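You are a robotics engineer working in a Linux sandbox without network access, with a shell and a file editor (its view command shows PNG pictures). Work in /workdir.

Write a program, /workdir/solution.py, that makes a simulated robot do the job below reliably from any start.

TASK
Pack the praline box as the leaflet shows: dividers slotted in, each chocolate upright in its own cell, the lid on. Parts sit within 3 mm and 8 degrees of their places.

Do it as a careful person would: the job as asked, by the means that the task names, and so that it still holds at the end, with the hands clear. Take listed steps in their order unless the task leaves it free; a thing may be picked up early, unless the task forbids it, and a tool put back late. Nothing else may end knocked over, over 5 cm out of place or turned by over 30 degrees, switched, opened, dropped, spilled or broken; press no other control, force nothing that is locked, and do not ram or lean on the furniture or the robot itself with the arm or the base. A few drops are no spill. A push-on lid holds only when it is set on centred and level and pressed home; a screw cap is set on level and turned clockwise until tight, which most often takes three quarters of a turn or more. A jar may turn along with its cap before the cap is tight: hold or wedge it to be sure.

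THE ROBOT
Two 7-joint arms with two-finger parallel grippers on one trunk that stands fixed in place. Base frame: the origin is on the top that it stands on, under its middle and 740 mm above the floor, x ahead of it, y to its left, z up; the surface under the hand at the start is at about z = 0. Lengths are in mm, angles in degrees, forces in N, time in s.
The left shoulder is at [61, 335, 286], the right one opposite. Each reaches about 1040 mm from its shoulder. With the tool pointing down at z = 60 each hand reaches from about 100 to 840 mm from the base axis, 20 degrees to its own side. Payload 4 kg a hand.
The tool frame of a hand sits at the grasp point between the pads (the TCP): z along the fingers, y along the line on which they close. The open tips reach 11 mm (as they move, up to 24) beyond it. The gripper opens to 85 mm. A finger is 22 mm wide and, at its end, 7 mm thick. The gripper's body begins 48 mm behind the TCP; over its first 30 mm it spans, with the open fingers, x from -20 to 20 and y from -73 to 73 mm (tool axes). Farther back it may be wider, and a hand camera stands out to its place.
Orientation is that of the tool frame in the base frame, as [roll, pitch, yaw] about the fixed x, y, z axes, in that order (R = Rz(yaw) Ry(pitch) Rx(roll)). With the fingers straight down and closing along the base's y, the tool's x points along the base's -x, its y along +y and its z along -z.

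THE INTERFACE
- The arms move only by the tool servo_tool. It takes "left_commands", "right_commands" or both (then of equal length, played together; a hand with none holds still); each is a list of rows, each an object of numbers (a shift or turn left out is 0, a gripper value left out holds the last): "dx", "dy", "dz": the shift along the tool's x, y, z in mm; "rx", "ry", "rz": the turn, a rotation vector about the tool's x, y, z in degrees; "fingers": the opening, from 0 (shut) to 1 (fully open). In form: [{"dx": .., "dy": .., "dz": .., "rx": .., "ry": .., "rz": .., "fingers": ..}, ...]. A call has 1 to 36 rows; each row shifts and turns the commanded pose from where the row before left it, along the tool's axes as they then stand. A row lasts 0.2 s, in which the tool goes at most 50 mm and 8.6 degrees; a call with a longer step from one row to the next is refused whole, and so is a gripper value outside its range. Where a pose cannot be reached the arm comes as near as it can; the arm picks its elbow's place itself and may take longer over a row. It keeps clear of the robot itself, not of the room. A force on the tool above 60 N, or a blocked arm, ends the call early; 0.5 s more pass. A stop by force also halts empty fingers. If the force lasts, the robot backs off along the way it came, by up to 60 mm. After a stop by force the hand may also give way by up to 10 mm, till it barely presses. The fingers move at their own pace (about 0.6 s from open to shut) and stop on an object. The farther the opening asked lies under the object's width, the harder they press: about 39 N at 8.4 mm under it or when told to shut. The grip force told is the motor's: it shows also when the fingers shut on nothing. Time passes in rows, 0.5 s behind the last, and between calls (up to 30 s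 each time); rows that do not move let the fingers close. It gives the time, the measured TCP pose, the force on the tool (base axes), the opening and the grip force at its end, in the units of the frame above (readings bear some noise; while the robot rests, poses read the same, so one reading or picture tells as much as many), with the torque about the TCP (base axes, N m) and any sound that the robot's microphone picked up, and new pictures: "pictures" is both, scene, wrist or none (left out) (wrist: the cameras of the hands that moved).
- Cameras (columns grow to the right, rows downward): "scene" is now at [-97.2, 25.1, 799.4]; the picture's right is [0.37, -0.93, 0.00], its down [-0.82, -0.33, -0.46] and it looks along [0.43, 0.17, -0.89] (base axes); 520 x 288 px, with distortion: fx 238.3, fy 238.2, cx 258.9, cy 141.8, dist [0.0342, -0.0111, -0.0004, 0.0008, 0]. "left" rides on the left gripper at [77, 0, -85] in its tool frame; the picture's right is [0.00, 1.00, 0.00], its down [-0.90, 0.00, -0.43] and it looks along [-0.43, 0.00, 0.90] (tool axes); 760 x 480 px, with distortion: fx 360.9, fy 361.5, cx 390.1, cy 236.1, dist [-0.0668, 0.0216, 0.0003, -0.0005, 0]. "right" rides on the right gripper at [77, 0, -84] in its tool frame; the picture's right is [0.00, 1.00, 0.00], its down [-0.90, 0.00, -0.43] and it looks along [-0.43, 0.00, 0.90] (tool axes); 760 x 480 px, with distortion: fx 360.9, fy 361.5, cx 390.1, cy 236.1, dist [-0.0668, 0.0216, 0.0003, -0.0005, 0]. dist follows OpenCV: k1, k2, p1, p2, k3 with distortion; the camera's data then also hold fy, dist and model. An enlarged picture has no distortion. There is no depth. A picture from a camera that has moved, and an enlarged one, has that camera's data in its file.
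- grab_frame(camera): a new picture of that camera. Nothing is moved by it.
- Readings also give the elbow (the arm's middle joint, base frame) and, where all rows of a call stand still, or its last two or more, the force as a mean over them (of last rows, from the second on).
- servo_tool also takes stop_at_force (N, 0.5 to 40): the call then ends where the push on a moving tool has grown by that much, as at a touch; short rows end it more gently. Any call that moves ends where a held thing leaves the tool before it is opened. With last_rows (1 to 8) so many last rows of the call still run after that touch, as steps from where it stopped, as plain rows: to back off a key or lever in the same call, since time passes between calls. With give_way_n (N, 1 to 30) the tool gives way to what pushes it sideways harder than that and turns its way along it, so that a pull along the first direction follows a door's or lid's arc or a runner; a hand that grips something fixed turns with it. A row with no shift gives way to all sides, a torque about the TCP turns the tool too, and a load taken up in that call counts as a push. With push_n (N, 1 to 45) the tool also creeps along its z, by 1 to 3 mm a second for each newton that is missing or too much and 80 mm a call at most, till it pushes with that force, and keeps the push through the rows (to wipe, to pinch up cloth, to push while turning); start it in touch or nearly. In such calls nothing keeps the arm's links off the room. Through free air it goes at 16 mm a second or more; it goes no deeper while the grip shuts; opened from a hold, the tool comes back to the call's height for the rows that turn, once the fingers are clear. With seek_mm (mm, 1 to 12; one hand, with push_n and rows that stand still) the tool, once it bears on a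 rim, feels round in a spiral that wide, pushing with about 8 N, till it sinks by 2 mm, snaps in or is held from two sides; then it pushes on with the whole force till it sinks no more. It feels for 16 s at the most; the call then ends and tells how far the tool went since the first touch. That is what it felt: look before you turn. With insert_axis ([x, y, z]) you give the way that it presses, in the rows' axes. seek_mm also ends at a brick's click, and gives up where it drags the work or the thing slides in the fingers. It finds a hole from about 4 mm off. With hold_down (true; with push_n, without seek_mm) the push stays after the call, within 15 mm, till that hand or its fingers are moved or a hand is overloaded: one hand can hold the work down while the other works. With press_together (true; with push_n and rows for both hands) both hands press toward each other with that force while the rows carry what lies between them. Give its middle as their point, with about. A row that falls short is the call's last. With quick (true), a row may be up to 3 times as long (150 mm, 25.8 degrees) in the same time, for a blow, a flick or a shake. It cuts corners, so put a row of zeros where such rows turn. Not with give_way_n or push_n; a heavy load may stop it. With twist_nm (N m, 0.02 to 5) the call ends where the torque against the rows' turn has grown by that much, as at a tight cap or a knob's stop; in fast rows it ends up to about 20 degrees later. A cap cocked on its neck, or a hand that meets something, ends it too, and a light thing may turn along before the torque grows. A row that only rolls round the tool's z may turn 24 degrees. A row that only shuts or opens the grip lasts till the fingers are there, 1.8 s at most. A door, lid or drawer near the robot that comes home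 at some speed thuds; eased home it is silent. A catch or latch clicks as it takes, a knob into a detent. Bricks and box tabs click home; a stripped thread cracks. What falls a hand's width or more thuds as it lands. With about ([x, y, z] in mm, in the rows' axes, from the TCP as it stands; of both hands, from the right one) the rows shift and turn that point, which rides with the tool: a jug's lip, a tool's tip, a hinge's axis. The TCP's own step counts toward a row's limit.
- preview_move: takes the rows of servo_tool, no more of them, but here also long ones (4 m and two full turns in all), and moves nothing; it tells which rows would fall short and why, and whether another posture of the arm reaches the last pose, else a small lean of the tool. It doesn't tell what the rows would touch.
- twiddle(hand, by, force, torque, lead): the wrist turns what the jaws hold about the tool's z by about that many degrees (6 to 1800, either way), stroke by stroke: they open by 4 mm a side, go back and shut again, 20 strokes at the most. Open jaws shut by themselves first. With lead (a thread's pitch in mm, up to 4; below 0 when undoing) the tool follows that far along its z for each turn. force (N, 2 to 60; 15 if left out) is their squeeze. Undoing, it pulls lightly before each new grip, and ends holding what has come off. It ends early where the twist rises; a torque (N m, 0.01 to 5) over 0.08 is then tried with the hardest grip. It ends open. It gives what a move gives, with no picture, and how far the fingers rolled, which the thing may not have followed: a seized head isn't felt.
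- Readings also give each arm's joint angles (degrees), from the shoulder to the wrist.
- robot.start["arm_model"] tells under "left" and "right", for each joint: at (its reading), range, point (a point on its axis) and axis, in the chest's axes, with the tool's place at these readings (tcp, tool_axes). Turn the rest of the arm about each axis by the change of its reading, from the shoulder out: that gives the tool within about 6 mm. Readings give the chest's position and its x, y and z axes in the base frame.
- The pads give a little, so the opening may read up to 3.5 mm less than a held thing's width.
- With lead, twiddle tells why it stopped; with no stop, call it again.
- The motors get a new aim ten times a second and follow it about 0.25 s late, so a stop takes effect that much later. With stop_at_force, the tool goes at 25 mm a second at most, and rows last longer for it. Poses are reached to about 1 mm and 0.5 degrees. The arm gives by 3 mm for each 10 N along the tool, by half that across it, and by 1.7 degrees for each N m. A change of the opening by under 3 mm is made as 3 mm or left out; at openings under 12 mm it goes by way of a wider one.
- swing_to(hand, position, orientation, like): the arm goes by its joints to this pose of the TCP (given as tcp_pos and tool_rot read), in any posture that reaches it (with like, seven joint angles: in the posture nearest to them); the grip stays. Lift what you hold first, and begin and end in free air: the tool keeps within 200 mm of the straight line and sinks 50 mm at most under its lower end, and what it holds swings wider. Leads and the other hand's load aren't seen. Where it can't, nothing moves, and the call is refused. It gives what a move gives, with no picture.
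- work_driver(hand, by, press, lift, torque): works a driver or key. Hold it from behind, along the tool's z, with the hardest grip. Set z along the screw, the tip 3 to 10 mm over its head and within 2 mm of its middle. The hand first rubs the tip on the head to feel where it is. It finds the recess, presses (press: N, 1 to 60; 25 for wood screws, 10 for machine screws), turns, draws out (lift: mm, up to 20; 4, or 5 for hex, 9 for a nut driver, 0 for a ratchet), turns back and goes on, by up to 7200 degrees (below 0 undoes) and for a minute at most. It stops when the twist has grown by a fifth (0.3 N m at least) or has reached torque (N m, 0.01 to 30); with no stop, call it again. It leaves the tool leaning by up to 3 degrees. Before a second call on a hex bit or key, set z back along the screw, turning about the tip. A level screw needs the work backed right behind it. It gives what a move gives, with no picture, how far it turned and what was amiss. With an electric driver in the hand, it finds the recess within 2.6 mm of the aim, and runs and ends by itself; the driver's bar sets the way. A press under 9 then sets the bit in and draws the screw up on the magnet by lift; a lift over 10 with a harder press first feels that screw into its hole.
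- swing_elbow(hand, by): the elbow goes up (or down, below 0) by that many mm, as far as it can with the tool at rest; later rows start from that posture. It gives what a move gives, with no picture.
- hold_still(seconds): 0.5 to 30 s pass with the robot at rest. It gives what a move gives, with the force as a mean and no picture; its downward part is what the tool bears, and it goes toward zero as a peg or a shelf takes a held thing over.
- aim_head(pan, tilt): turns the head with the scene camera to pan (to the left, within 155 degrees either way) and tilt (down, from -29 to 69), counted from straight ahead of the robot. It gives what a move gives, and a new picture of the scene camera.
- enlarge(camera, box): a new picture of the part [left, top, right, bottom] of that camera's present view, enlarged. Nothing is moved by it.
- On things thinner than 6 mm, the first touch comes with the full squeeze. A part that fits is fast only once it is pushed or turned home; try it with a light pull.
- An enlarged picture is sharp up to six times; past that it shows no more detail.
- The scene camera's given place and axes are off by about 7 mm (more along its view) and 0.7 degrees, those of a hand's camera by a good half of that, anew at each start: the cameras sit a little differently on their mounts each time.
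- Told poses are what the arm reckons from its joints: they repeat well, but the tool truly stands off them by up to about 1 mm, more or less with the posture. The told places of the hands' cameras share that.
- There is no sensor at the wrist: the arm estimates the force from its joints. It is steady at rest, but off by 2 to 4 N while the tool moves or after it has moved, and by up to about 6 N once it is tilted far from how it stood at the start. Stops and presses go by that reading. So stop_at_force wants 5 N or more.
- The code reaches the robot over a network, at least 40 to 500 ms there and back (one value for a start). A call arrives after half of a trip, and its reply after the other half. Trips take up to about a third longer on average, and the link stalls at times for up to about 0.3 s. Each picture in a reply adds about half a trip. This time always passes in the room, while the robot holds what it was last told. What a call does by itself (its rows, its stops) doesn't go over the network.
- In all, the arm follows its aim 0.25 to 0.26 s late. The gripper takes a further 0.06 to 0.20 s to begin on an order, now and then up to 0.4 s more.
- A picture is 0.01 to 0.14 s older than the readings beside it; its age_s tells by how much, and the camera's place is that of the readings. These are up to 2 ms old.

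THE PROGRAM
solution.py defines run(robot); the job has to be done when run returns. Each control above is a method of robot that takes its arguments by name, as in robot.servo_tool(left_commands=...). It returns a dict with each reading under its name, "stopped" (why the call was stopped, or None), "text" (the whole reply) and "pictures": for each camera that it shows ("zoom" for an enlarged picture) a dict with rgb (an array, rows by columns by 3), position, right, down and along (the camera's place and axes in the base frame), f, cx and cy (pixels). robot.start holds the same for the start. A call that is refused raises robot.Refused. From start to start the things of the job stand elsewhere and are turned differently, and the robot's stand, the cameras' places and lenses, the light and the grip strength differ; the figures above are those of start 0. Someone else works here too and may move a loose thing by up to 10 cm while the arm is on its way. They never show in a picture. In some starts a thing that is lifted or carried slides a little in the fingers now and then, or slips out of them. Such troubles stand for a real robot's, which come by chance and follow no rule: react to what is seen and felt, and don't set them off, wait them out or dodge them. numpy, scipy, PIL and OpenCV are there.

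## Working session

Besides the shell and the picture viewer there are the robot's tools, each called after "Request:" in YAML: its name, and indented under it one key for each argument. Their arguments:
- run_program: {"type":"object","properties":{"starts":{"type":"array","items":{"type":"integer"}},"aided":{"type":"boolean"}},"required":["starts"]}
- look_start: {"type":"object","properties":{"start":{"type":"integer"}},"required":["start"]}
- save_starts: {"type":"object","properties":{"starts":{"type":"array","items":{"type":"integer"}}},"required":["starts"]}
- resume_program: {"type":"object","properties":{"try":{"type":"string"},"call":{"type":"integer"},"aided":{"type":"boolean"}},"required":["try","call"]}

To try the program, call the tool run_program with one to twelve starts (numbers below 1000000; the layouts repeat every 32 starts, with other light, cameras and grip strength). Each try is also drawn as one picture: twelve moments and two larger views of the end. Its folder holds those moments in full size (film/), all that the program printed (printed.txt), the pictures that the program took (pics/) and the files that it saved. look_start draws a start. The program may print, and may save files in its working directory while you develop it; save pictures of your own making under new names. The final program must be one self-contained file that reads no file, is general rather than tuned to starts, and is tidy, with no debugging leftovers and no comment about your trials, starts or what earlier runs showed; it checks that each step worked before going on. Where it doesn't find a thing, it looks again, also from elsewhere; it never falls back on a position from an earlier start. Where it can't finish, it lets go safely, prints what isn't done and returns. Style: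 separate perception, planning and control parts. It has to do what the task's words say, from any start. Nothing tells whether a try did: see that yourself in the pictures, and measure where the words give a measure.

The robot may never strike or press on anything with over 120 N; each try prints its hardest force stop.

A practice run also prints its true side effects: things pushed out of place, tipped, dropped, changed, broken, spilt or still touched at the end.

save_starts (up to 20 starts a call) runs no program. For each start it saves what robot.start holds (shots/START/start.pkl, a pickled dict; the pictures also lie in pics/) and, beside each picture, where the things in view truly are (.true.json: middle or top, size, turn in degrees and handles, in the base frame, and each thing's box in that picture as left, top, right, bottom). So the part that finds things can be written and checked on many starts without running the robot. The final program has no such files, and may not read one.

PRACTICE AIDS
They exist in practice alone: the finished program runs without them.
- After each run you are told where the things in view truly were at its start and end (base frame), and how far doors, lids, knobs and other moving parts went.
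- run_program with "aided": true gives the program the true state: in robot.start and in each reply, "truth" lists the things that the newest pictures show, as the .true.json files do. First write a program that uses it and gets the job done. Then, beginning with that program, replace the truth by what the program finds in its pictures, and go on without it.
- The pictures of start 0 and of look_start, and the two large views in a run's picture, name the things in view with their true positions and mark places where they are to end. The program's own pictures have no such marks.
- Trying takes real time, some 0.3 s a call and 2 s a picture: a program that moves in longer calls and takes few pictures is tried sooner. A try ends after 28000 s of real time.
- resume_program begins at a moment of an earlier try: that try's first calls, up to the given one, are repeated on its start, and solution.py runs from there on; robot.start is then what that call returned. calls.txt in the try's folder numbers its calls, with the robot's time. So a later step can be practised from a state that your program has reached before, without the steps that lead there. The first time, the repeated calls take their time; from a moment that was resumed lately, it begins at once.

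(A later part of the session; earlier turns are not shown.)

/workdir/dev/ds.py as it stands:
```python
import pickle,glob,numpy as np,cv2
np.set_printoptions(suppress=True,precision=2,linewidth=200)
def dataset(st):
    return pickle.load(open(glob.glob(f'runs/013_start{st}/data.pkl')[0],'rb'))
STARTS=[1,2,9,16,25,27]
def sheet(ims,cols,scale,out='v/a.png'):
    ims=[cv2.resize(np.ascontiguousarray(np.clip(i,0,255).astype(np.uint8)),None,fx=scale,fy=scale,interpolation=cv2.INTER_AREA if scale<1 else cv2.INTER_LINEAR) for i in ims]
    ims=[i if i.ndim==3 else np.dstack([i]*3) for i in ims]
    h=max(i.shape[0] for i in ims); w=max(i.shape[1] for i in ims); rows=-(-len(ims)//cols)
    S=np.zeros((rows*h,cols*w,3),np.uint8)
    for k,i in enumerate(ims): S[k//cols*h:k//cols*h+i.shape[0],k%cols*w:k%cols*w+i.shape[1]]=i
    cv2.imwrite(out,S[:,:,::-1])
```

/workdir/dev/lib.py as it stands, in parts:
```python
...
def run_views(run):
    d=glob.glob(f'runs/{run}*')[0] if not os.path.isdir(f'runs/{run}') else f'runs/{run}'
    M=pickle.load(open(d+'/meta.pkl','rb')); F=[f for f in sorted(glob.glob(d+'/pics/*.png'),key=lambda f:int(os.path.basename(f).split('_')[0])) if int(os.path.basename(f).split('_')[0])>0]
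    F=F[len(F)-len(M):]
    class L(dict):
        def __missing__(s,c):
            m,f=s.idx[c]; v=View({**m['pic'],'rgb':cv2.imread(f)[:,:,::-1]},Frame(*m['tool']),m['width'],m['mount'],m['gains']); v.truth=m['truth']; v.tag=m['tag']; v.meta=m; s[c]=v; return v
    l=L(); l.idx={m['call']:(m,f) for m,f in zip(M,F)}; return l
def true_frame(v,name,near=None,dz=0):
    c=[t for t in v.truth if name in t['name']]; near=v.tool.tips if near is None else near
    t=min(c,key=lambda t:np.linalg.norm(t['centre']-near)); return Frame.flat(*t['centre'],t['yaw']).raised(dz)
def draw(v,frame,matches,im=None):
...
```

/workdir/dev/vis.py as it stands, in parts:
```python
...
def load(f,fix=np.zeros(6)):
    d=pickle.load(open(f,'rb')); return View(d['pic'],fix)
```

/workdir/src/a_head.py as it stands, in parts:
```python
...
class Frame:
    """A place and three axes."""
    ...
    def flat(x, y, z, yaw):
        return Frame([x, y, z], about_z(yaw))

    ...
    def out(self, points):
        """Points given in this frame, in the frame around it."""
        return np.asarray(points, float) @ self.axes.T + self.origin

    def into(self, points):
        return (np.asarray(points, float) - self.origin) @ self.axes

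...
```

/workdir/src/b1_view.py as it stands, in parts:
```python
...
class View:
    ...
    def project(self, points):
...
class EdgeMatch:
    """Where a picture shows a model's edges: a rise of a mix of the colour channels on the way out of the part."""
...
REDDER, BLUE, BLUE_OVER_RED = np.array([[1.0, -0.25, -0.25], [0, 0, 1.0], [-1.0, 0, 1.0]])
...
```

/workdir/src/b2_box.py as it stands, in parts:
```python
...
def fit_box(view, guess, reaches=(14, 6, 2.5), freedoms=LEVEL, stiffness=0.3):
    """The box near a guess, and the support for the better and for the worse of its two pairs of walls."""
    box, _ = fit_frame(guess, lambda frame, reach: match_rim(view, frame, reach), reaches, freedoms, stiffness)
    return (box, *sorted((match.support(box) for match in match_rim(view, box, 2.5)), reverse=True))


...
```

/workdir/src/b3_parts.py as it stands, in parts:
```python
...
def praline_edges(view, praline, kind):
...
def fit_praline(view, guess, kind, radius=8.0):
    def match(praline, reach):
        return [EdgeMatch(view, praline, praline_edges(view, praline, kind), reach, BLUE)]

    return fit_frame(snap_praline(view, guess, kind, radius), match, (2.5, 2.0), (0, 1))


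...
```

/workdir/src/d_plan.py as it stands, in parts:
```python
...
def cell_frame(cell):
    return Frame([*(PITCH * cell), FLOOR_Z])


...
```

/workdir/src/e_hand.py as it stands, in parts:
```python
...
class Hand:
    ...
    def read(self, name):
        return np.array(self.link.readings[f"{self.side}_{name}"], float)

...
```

```bash
cd /workdir; cat dev/x15.py | head -60; cat dev/t13.py; python3 - <<'E'
import pickle,numpy as np
L=pickle.load(open('dev/lay.pkl','rb'))
print(type(L), len(L))
k=list(L)[0] if isinstance(L,dict) else 0
print(L[k])
E
```

```text
def run(robot):
    p = Packer(robot)
    p.get_ready()
    things = {}
    def look(hand):
        hand.look()
        return [t for t in DBG.truth if any(k in t["name"] for k in PROFILES)]
    hand = p.use("right")
    seen = []
    for pose in lookouts(hand.model, False):
        hand.travel(pose, cruise=150, opening=85)
        s = look(hand)
        if len(s) > len(seen): seen = s
        if len(seen) >= 8: break
    seen = [Frame([*t["centre"][:2], 4]) for t in seen]
    seen = sorted(seen, key=lambda f: effort(hand.model, f @ tool_pose([0, 0, 3], 0)))[:5]
    for n in range(14):
        part = seen[n % len(seen)]
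        g = part @ tool_pose([0, 0, 3], 0)
        hand.travel(g.raised(45), opening=42)
        T = look(hand)
        t = min(T, key=lambda t: np.linalg.norm(t["centre"] - part.origin))
        if t["tilt"] > 5 or t["centre"][2] > 17: continue
        part = seen[n % len(seen)] = Frame([*t["centre"][:2], 4]); g = part @ tool_pose([0, 0, 3], 0)
        hand.travel(g.raised(45))
        if hand.feel(g, 8, step=6): continue
        hand.fingers(19)
        if hand.width < 24: DBG.say("C", n, "missed"); hand.fingers(42); continue
        out = []
        far = tool_pose([420, -200, 90], 0)
        for pose in (g.raised(20), g.raised(80), far, g.raised(80), g.raised(15)):
            r0 = DBG.time
            rows = [r for r, _ in hand.rows_through([pose])]
            reply = hand.play(rows); hand.aim = pose
            T = look(hand)
            t = min(T, key=lambda t: np.linalg.norm(t["centre"] - hand.pose.tips))
            e = hand.pose.into(t["centre"]) - [0, 0, 14.5]
            out.append("[%.0f %.0f t%d w%.0f%s]" % (e[0], e[2], t["tilt"], hand.width, " STOP" if reply["stopped"] else ""))
            if hand.width < 24: hand.aim = hand.pose; break
        DBG.say("C", n, "f%.0f" % hand.read("grasp_force"), *out)
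        if hand.width > 24: hand.feel(g, 5)
        hand.fingers(42); hand.rise(60)
exec(open('dev/lib.py').read())
import time,collections
L=pickle.load(open('dev/lay.pkl','rb')); t0=time.time()
for st in range(32):
    S=pickle.load(open(f'shots/{st}/start.pkl','rb')); T=L[st]
    models={s:ArmModel(S,s) for s in('left','right')}
    b=[t for t in T if t['name']=='praline box']
    if not b: print(st,'no box'); continue
    box=Frame.flat(*b[0]['centre'][:2],0,b[0]['yaw']+90)
    for m in models.values(): m.keep_out=leaflet_keep_out(box)
    out=[]
    for t in T:
        k=[k for k in('lid','long','short',*PROFILES) if k in t['name']]
        if not k: continue
        k=k[0]
        if k=='lid': jobs=[(turns([Frame.flat(*t['centre'][:2],20,t['yaw']+90)]),lid_grips(),turns([Frame([0,0,34])]))]
        elif k in STRIP_LENGTH: jobs=[(turns([Frame.flat(*t['centre'][:2],13,t['yaw'])]),strip_grips(),turns([slot_frame(k,s)])) for s in(1,-1)]
        else: jobs=[(turns([Frame([*t['centre'][:2],4])],30),praline_grips(),cell_goals(c)) for c in CELLS if CELLS[c]==k]
        for parts,grips,goals in jobs:
            tr=plan_transfer(models,dict(left=0,right=0),parts,grips,goals,box)
            if tr is None: out.append(f'{k}{t["centre"][:2]} NONE')
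            elif tr.cost>0.55: out.append(f'{k[:4]}{tr.side[0]} c{tr.cost:.2f} o{tr.grip.tips[0]:.0f} l{tr.grip.lean:.0f}')
    print(st,box.origin[:2],len(T),*sorted(set(out)),sep=' | ')
print(time.time()-t0,[(c,[round(g.yaw) for g in cell_goals(c)]) for c in ((0,0),(0,1),(1,0),(1,1),(1,-1))])
<class 'dict'> 32
[{'name': 'long divider strip', 'centre': [218.0, 540.0, 22.0], 'size': [150.0, 3.0, 18.0], 'yaw': -93.0, 'tilt': 0, 'foot_top_z': [13.0, 31.0]}, {'name': 'short divider strip', 'centre': [251.0, 539.0, 22.0], 'size': [138.0, 3.0, 18.0], 'yaw': -93.0, 'tilt': 0, 'foot_top_z': [13.0, 31.0]}, {'name': 'short divider strip', 'centre': [284.0, 537.0, 22.0], 'size': [138.0, 3.0, 18.0], 'yaw': -93.0, 'tilt': 0, 'foot_top_z': [13.0, 31.0], 'box': [376, -9, 555, 10]}, {'name': 'ribboned lid', 'centre': [387.0, 532.0, 38.0], 'size': [164.0, 152.0, 36.0], 'yaw': -93.0, 'tilt': 0, 'foot_top_z': [20.0, 56.0], 'box': [355, 31, 570, 223]}, {'name': 'cherry bonbon', 'centre': [219.0, -45.0, 16.0], 'size': [29.0, 29.0, 23.0], 'yaw': -83.0, 'tilt': 0, 'foot_top_z': [4.0, 27.0]}, {'name': 'pistachio praline', 'centre': [237.0, -203.0, 16.0], 'size': [29.0, 29.0, 23.0], 'yaw': -43.0, 'tilt': 0, 'foot_top_z': [4.0, 27.0]}, {'name': 'white truffle', 'centre': [228.0, -124.0, 16.0], 'size': [29.0, 29.0, 23.0], 'yaw': -3.0, 'tilt': 0, 'foot_top_z': [4.0, 27.0]}, {'name': 'hazelnut praline', 'centre': [308.0, -115.0, 16.0], 'size': [29.0, 29.0, 23.0], 'yaw': 37.0, 'tilt': 0, 'foot_top_z': [4.0, 27.0]}, {'name': 'foil bonbon', 'centre': [317.0, -194.0, 16.0], 'size': [29.0, 29.0, 23.0], 'yaw': 77.0, 'tilt': 0, 'foot_top_z': [4.0, 27.0]}, {'name': 'hazelnut praline', 'centre': [298.0, -35.0, 16.0], 'size': [29.0, 29.0, 23.0], 'yaw': 117.0, 'tilt': 0, 'foot_top_z': [4.0, 27.0]}, {'name': 'white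 truffle', 'centre': [159.0, -132.0, 16.0], 'size': [29.0, 29.0, 23.0], 'yaw': 157.0, 'tilt': 0, 'foot_top_z': [4.0, 27.0]}, {'name': 'pistachio praline', 'centre': [168.0, -212.0, 16.0], 'size': [29.0, 29.0, 23.0], 'yaw': -163.0, 'tilt': 0, 'foot_top_z': [4.0, 27.0]}, {'name': 'cherry bonbon', 'centre': [149.0, -53.0, 16.0], 'size': [29.0, 29.0, 23.0], 'yaw': -123.0, 'tilt': 0, 'foot_top_z': [4.0, 27.0]}, {'name': 'divider board', 'centre': [318.0, 535.0, 10.0], 'size': [270.0, 300.0, 20.0], 'yaw': -93.0, 'tilt': 0, 'foot_top_z': [0.0, 20.0], 'box': [289, -16, 640, 223]}, {'name': 'praline leaflet', 'centre': [584.0, 141.0, 133.0], 'size': [420.0, 193.0, 265.0], 'yaw': -87.0, 'tilt': 0, 'foot_top_z': [0.0, 265.0], 'box': [-2, 220, 298, 488]}, {'name': 'praline box', 'centre': [325.0, 185.0, 34.0], 'size': [157.0, 145.0, 32.0], 'yaw': -90.0, 'tilt': 0, 'foot_top_z': [18.0, 50.0], 'box': [-2, -12, 160, 156]}]
```

```bash
cd /workdir; cat dev/lib.py; ls runs | tail -30; ls runs/017_start15 runs/017_start15/pics | head -30
```

```text
exec(open('dev/ds.py').read())
import os
class DBG:
    say=staticmethod(lambda *a: print(*[np.round(x,2) if isinstance(x,float) else x for x in a]))
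for f in sorted(os.listdir('src')):
    if f[0] in 'abc': exec(open(f'src/{f}').read())
CAL=pickle.load(open('dev/cal.pkl','rb'))
def views(st,tags=None):
    D,T=dataset(st)
    for d in D:
        if tags is None or d['tag'] in tags:
            v=View(d['pic'],Frame(*d['tool']),d['width'],*CAL[st,d['side']]); v.truth=d['truth']; v.tag=d['tag']; v.st=st; yield v
exec(open('src/d_plan.py').read())
def run_views(run):
    d=glob.glob(f'runs/{run}*')[0] if not os.path.isdir(f'runs/{run}') else f'runs/{run}'
    M=pickle.load(open(d+'/meta.pkl','rb')); F=[f for f in sorted(glob.glob(d+'/pics/*.png'),key=lambda f:int(os.path.basename(f).split('_')[0])) if int(os.path.basename(f).split('_')[0])>0]
    F=F[len(F)-len(M):]
    class L(dict):
        def __missing__(s,c):
            m,f=s.idx[c]; v=View({**m['pic'],'rgb':cv2.imread(f)[:,:,::-1]},Frame(*m['tool']),m['width'],m['mount'],m['gains']); v.truth=m['truth']; v.tag=m['tag']; v.meta=m; s[c]=v; return v
    l=L(); l.idx={m['call']:(m,f) for m,f in zip(M,F)}; return l
def true_frame(v,name,near=None,dz=0):
    c=[t for t in v.truth if name in t['name']]; near=v.tool.tips if near is None else near
    t=min(c,key=lambda t:np.linalg.norm(t['centre']-near)); return Frame.flat(*t['centre'],t['yaw']).raised(dz)
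def draw(v,frame,matches,im=None):
    im=v.rgb.clip(0,255).astype(np.uint8).copy() if im is None else im
    for m in matches:
        for q,p,ok in zip(v.project(frame.out(m.points)),m.pixels,m.found):
            if np.abs(q).max()>2000: continue
            cv2.circle(im,tuple(int(round(a)) for a in q),0,(0,80,255),-1)
            if ok: cv2.circle(im,tuple(int(round(a)) for a in p),0,(255,0,0),-1)
    return im
015_start1
015_start18
015_start2
015_start7
016_start10
016_start11
016_start13
016_start14
016_start15
016_start16
016_start3
016_start5
016_start6
016_start8
017_start15
018_start15
019_start15
020_start15
021_start38
021_start39
021_start40
021_start41
021_start42
021_start43
021_start44
021_start45
021_start46
021_start47
021_start6
021_start7
runs/017_start15:
calls.txt
film
film.png
log.txt
meta.pkl
pics
printed.txt
solution.py

runs/017_start15/pics:
142_right.json
142_right.png
145_right.json
145_right.png
154_right.json
154_right.png
158_right.json
158_right.png
163_right.json
163_right.png
165_right.json
165_right.png
167_right.json
167_right.png
169_right.json
169_right.png
171_right.json
171_right.png
176_right.json
```

```bash
cd /workdir; python3 - <<'E'
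import pickle,numpy as np
L=pickle.load(open('dev/lay.pkl','rb'))
for st in range(32):
    g=lambda n:next((t for t in L[st] if n in t['name']),None)
    b,l,li,bo,tr,j=g('praline box'),g('leaflet'),g('lid'),g('board'),g('tray'),g('jig')
    f=lambda t:('%4d %4d y%4d'%(*t['centre'][:2],t['yaw'])) if t else ' '*15
    print(st,'box',f(b),'| leaf',f(l),'| lid',f(li),'| board',f(bo),'| tray',f(tr), tr['size'] if tr and st<3 else '', j['size'] if j and st<3 else '')
E
tail -5 runs/017_start15/calls.txt; cat runs/017_start15/log.txt | grep END
```

```text
0 box  325  185 y -90 | leaf  584  141 y -87 | lid  387  532 y -93 | board  318  535 y -93 | tray                  
1 box  275  235 y -90 | leaf  550  238 y -91 | lid  300  555 y-110 | board                 | tray                  
2 box  325 -215 y -90 | leaf  619 -178 y -92 | lid  338   92 y -89 | board                 | tray  329 -552 y -96 [270.0, 300.0, 12.0] [240.0, 220.0, 26.0]
3 box                 | leaf  529  225 y -86 | lid  283  559 y-109 | board  217  581 y-109 | tray                  
4 box  325   35 y -90 | leaf  622   18 y -91 | lid  359  348 y -82 | board                 | tray                  
5 box  325 -215 y -90 | leaf                 | lid  333   80 y -99 | board                 | tray                  
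6 box                 | leaf  615 -209 y -91 | lid  329   94 y -94 | board                 | tray  301 -558 y-114  
7 box  325  -15 y -90 | leaf  611  -95 y -93 | lid  370  337 y -85 | board                 | tray                  
8 box                 | leaf  623  -25 y -89 | lid  381  288 y -88 | board                 | tray  340 -341 y -95  
9 box                 | leaf  622 -214 y -88 | lid  406   83 y -84 | board                 | tray  270 -552 y -83  
10 box                 | leaf  603 -101 y -92 | lid  361  285 y-102 | board                 | tray  311 -361 y -82  
11 box  325 -215 y -90 | leaf  573 -208 y -89 | lid  324   76 y-102 | board                 | tray  299 -558 y -94  
12 box  325  185 y -90 | leaf  618  122 y -92 | lid  360  519 y -93 | board  291  523 y -93 | tray  248  -92 y -92  
13 box  325   85 y -90 | leaf  629   85 y -90 | lid  417  399 y -86 | board                 | tray                  
14 box                 | leaf  617   16 y -88 | lid  403  300 y -94 | board                 | tray  305 -344 y -95  
15 box                 | leaf  591 -171 y -85 | lid  353   70 y -88 | board                 | tray  287 -535 y -79  
16 box                 | leaf  563 -147 y -92 | lid  328  125 y -79 | board                 | tray  326 -558 y -84  
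17 box  325  185 y -90 | leaf  609  197 y -92 | lid  389  506 y -80 | board  321  495 y -80 | tray                  
18 box  325   35 y -90 | leaf                 | lid  404  352 y -90 | board                 | tray                  
19 box  325  185 y -90 | leaf  606  129 y -88 | lid  360  501 y -78 | board  293  487 y -78 | tray  269  -99 y -87  
20 box  275  235 y -90 | leaf  579  235 y -90 | lid  256  548 y-107 | board  190  568 y-107 | tray  286 -105 y-102  
21 box                 | leaf  563 -192 y -93 | lid  344  121 y -93 | board                 | tray  262 -535 y -93  
22 box                 | leaf  610  -59 y -92 | lid  395  304 y -84 | board                 | tray  321 -311 y -96  
23 box  325   85 y -90 | leaf  629   85 y -90 | lid  410  407 y -84 | board                 | tray                  
24 box  325  -15 y -90 | leaf  595   33 y -90 | lid  394  307 y -93 | board                 | tray                  
25 box                 | leaf  589 -267 y -93 | lid  345  101 y -79 | board                 | tray  274 -562 y -99  
26 box                 | leaf  551  105 y -91 | lid  400  550 y -76 | board  333  533 y -76 | tray  255 -111 y-100  
27 box                 | leaf  618  100 y -89 | lid  397  446 y -79 | board  329  432 y -79 | tray                  
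28 box                 | leaf  616   74 y -88 | lid  402  378 y -86 | board                 | tray  301 -234 y -99  
29 box  325  185 y -90 | leaf  594  201 y -86 | lid  355  525 y -89 | board                 | tray  263 -112 y -98  
30 box                 | leaf  596   66 y -91 | lid  409  469 y -97 | board  341  478 y -97 | tray  239 -134 y -87  
31 box  325 -215 y -90 | leaf  585 -183 y -89 | lid  354  140 y -88 | board                 | tray                  
361 546.7 s servo_tool
362 546.8 s grab_frame
363 548.9 s swing_elbow
364 555.2 s servo_tool
365 555.3 s grab_frame
[142 219] END 0 foil [0. 0.] [0.26 2.29 0.  ] 1.0 0.92 (328.5 -215.2 0.0 | 0.0 0.0 -0.1) TRUE [-1. -2.  0.] t0
[146 229] END 90 foil [0. 0.] [0.87 2.14 0.  ] 0.92 0.94 (327.4 -215.6 0.0 | 0.0 0.0 -0.0) TRUE [-1. -2.  0.] t0
[149 238] END -90 foil [0. 0.] [0.8 5.6 0. ] 0.38 0.94 (329.0 -214.8 0.0 | 0.0 0.0 -0.1) TRUE [-1. -2.  0.] t0
[168 258] END 0 hazelnut [0. 1.] [-0.59 -0.68  0.  ] 0.44 0.95 (328.1 -213.9 0.0 | 0.0 0.0 -0.1) TRUE [1.  0.6 0. ] t0
[170 262] END 90 hazelnut [0. 1.] [ 1.65 -0.92  0.  ] 0.92 0.74 (327.9 -213.7 0.0 | 0.0 0.0 -0.3) TRUE [1.  0.6 0. ] t0
[173 270] END -90 hazelnut [0. 1.] [ 1.84 -0.39  0.  ] 0.77 0.88 (326.9 -214.7 0.0 | 0.0 0.0 0.2) TRUE [1.  0.6 0. ] t0
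[194 294] END 0 hazelnut [ 0. -1.] [1.07 2.02 0.  ] 0.6 0.98 (327.7 -214.7 0.0 | 0.0 0.0 0.0) TRUE [0.  2.4 0. ] t0
[196 298] END 90 hazelnut [ 0. -1.] [1.64 1.67 0.  ] 0.83 0.88 (327.4 -214.5 0.0 | 0.0 0.0 0.2) TRUE [0.  2.4 0. ] t0
[199 305] END -90 hazelnut [ 0. -1.] [1.66 6.21 0.  ] 0.29 0.69 (327.0 -215.4 0.0 | 0.0 0.0 -0.1) TRUE [0.  2.4 0. ] t0
[234 352] END 0 pistachio [1. 0.] [0.25 0.03 0.  ] 0.6 0.5 (328.1 -213.8 0.0 | 0.0 0.0 -0.1) TRUE [0.6 0.  0. ] t0
[236 356] END 90 pistachio [1. 0.] [1.3  0.79 0.  ] 0.85 0.37 (328.1 -214.5 0.0 | 0.0 0.0 -0.6) TRUE [0.6 0.  0. ] t0
[239 365] END -90 pistachio [1. 0.] [0.52 0.04 0.  ] 0.83 0.37 (326.7 -214.6 0.0 | 0.0 0.0 0.2) TRUE [0.6 0.  0. ] t0
[261 393] END 0 pistachio [-1.  0.] [-0.33  0.26  0.  ] 0.52 0.95 (328.0 -214.5 0.0 | 0.0 0.0 -0.0) TRUE [0.4 0.  0. ] t0
[264 398] END 90 pistachio [-1.  0.] [0.84 0.82 0.  ] 0.77 0.93 (328.3 -215.0 0.0 | 0.0 0.0 -0.1) TRUE [0.4 0.  0. ] t0
[267 406] END -90 pistachio [-1.  0.] [ 0.71 -0.04  0.  ] 0.83 0.92 (326.7 -214.7 0.0 | 0.0 0.0 -0.0) TRUE [0.4 0.  0. ] t0
[286 433] END 0 white [1. 1.] [ 0.61 -0.85  0.  ] 0.48 0.69 (328.8 -215.1 0.0 | 0.0 0.0 -0.1) TRUE [ 1.6 -0.4  0. ] t0
[288 437] END 90 white [1. 1.] [ 0.87 -1.06  0.  ] 0.92 0.49 (328.4 -214.8 0.0 | 0.0 0.0 -0.5) TRUE [ 1.6 -0.4  0. ] t0
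[291 445] END -90 white [1. 1.] [ 0.87 -0.97  0.  ] 0.92 0.66 (327.4 -215.4 0.0 | 0.0 0.0 0.1) TRUE [ 1.6 -0.4  0. ] t0
[313 475] END 0 white [-1. -1.] [ 1.46 -0.    0.  ] 0.52 1.0 (329.2 -215.3 0.0 | 0.0 0.0 -0.2) TRUE [2.4 1.4 0. ] t0
[315 479] END 90 white [-1. -1.] [ 2.63 -0.07  0.  ] 0.94 0.66 (329.0 -215.6 0.0 | 0.0 0.0 -0.1) TRUE [2.4 1.4 0. ] t0
[318 486] END -90 white [-1. -1.] [ 1.28 -5.12  0.  ] 0.46 0.54 (327.8 -216.9 0.0 | 0.0 0.0 -0.3) TRUE [2.4 1.4 0. ] t0
[336 506] END 0 cherry [ 1. -1.] [3.01 0.41 0.  ] 0.75 0.74 (328.3 -215.8 0.0 | 0.0 0.0 -0.1) TRUE [ 2.6 -1.6  0. ] t0
[339 511] END 90 cherry [ 1. -1.] [3.52 0.12 0.  ] 0.56 0.66 (328.9 -215.8 0.0 | 0.0 0.0 0.3) TRUE [ 2.6 -1.6  0. ] t0
[341 517] END -90 cherry [ 1. -1.] [3.24 0.61 0.  ] 0.67 1.0 (328.1 -215.8 0.0 | 0.0 0.0 -0.2) TRUE [ 2.6 -1.6  0. ] t0
[360 543] END 0 cherry [-1.  1.] [ 0.7  -0.28  0.  ] 0.81 0.84 (328.1 -214.1 0.0 | 0.0 0.0 -0.3) TRUE [1.4 1.6 0. ] t0
[362 547] END 90 cherry [-1.  1.] [ 1.46 -0.44  0.  ] 0.98 0.93 (327.9 -214.0 0.0 | 0.0 0.0 -0.3) TRUE [1.4 1.6 0. ] t0
[365 555] END -90 cherry [-1.  1.] [1.5  0.21 0.  ] 1.0 1.0 (326.9 -214.5 0.0 | 0.0 0.0 -0.1) TRUE [1.4 1.6 0. ] t0
```

View /workdir/runs/017_start15/film.png

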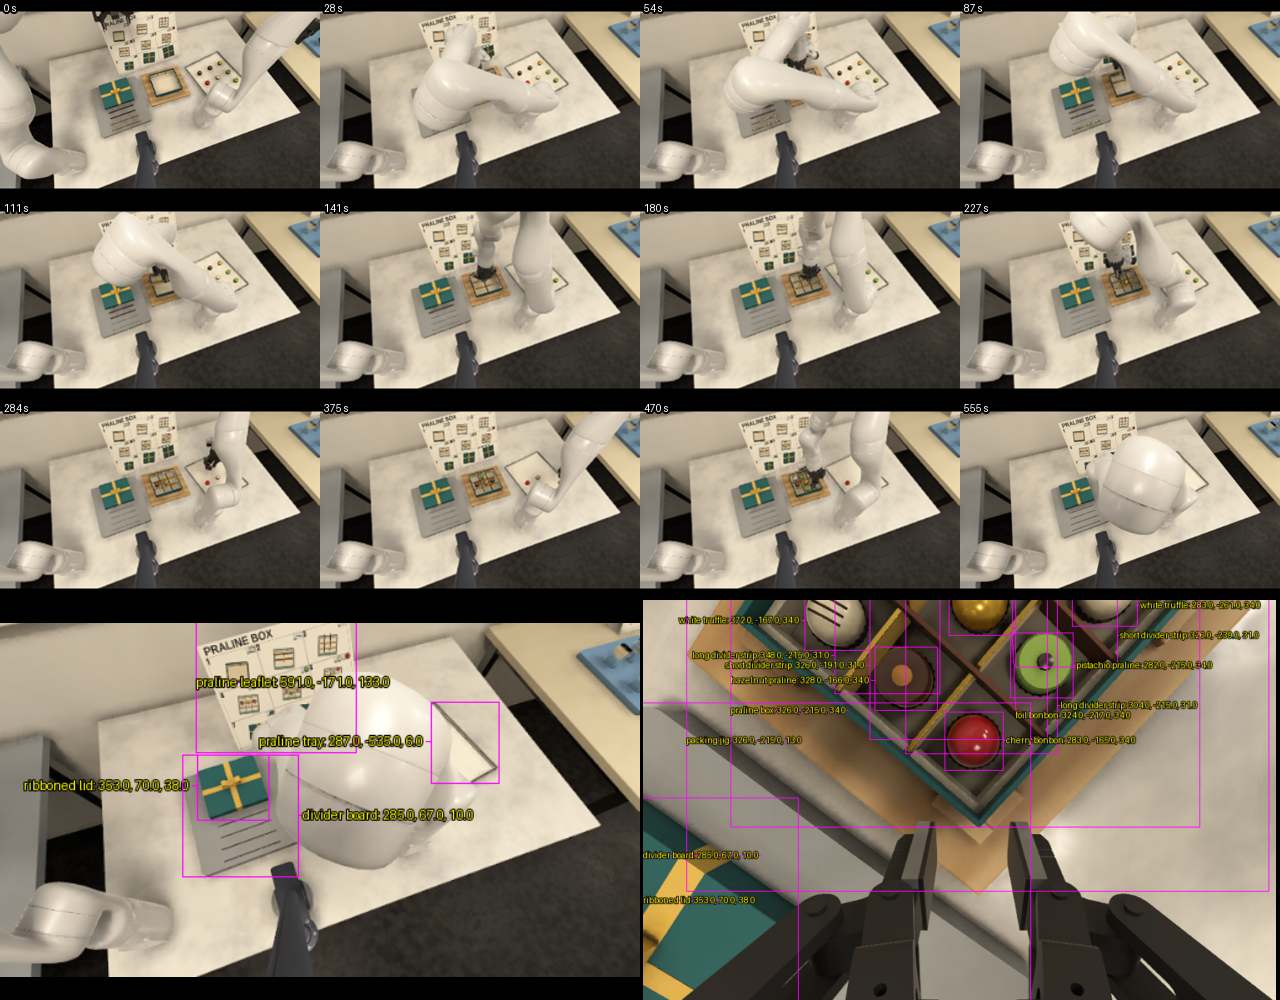

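```bash
cd /workdir; cat dev/ds.py | head -40; cat > dev/t30.py <<'E'
exec(open('dev/lib.py').read())
V=run_views('017_start15')
ims=[]
for c,kind,cell in [(142,'foil',(0,0)),(145,'foil',(0,0)),(146,'foil',(0,0)),(149,'foil',(0,0)),(168,'hazelnut',(0,1)),(170,'hazelnut',(0,1)),(199,'hazelnut',(0,-1)),(234,'pistachio',(1,0)),(286,'white',(1,1)),(318,'white',(-1,-1)),(339,'cherry',(1,-1)),(365,'cherry',(-1,1))]:
    if c not in V.idx: print('no',c); continue
    v=V[c]; b=true_frame(v,'praline box'); box=fit_box(v,Frame.flat(*b.origin[:2],0,b.yaw+90))[0]
    g=box@cell_frame(cell); p,s=fit_praline(v,g,kind)
    im=draw(v,p,[EdgeMatch(v,p,praline_edges(v,p,kind),2,BLUE)])
    u=v.project(g.out([0,0,12])).astype(int); im=np.pad(im,((80,80),(80,80),(0,0)))[u[1]:u[1]+160,u[0]:u[0]+160]
    print(c,kind,(g.into(p.origin)).round(1),round(s,2),[t['centre'] for t in v.truth if kind in t['name']][:1],b.origin)
    ims.append(cv2.resize(im,None,fx=2,fy=2,interpolation=cv2.INTER_CUBIC))
sheet(ims,4,1)
E
python3 dev/t30.py
```

```text
import pickle,glob,numpy as np,cv2
np.set_printoptions(suppress=True,precision=2,linewidth=200)
def dataset(st):
    return pickle.load(open(glob.glob(f'runs/013_start{st}/data.pkl')[0],'rb'))
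STARTS=[1,2,9,16,25,27]
def sheet(ims,cols,scale,out='v/a.png'):
    ims=[cv2.resize(np.ascontiguousarray(np.clip(i,0,255).astype(np.uint8)),None,fx=scale,fy=scale,interpolation=cv2.INTER_AREA if scale<1 else cv2.INTER_LINEAR) for i in ims]
    ims=[i if i.ndim==3 else np.dstack([i]*3) for i in ims]
    h=max(i.shape[0] for i in ims); w=max(i.shape[1] for i in ims); rows=-(-len(ims)//cols)
    S=np.zeros((rows*h,cols*w,3),np.uint8)
    for k,i in enumerate(ims): S[k//cols*h:k//cols*h+i.shape[0],k%cols*w:k%cols*w+i.shape[1]]=i
    cv2.imwrite(out,S[:,:,::-1])
142 foil [-1.2 -2.   0. ] 1.0 [[325.0, -217.0, 34.0]] [ 326. -215.   34.]
no 145
146 foil [-1.7 -1.6  0. ] 0.92 [[325.0, -217.0, 34.0]] [ 326. -215.   34.]
149 foil [-3.1 -4.7  0. ] 0.38 [[325.0, -217.0, 34.0]] [ 326. -215.   34.]
168 hazelnut [ 0.1 -0.9  0. ] 0.46 [[346.0, -524.0, 16.0]] [ 326. -214.   34.]
170 hazelnut [1.8 0.4 0. ] 0.94 [[346.0, -524.0, 16.0]] [ 326. -214.   34.]
199 hazelnut [-2.9  5.7  0. ] 0.31 [[326.0, -260.0, 34.0]] [ 326. -214.   34.]
234 pistachio [0.3 0.  0. ] 0.6 [[371.0, -214.0, 34.0]] [ 326. -214.   34.]
286 white [ 1.  -0.2  0. ] 0.5 [[372.0, -167.0, 34.0]] [ 326. -215.   34.]
318 white [ 4.4 -2.9  0. ] 0.44 [[372.0, -167.0, 34.0]] [ 326. -215.   34.]
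339 cherry [ 2.5 -2.4  0. ] 0.48 [[374.0, -266.0, 34.0]] [ 327. -216.   34.]
365 cherry [1.  1.2 0. ] 1.0 [[373.0, -265.0, 34.0]] [ 326. -215.   34.]
```

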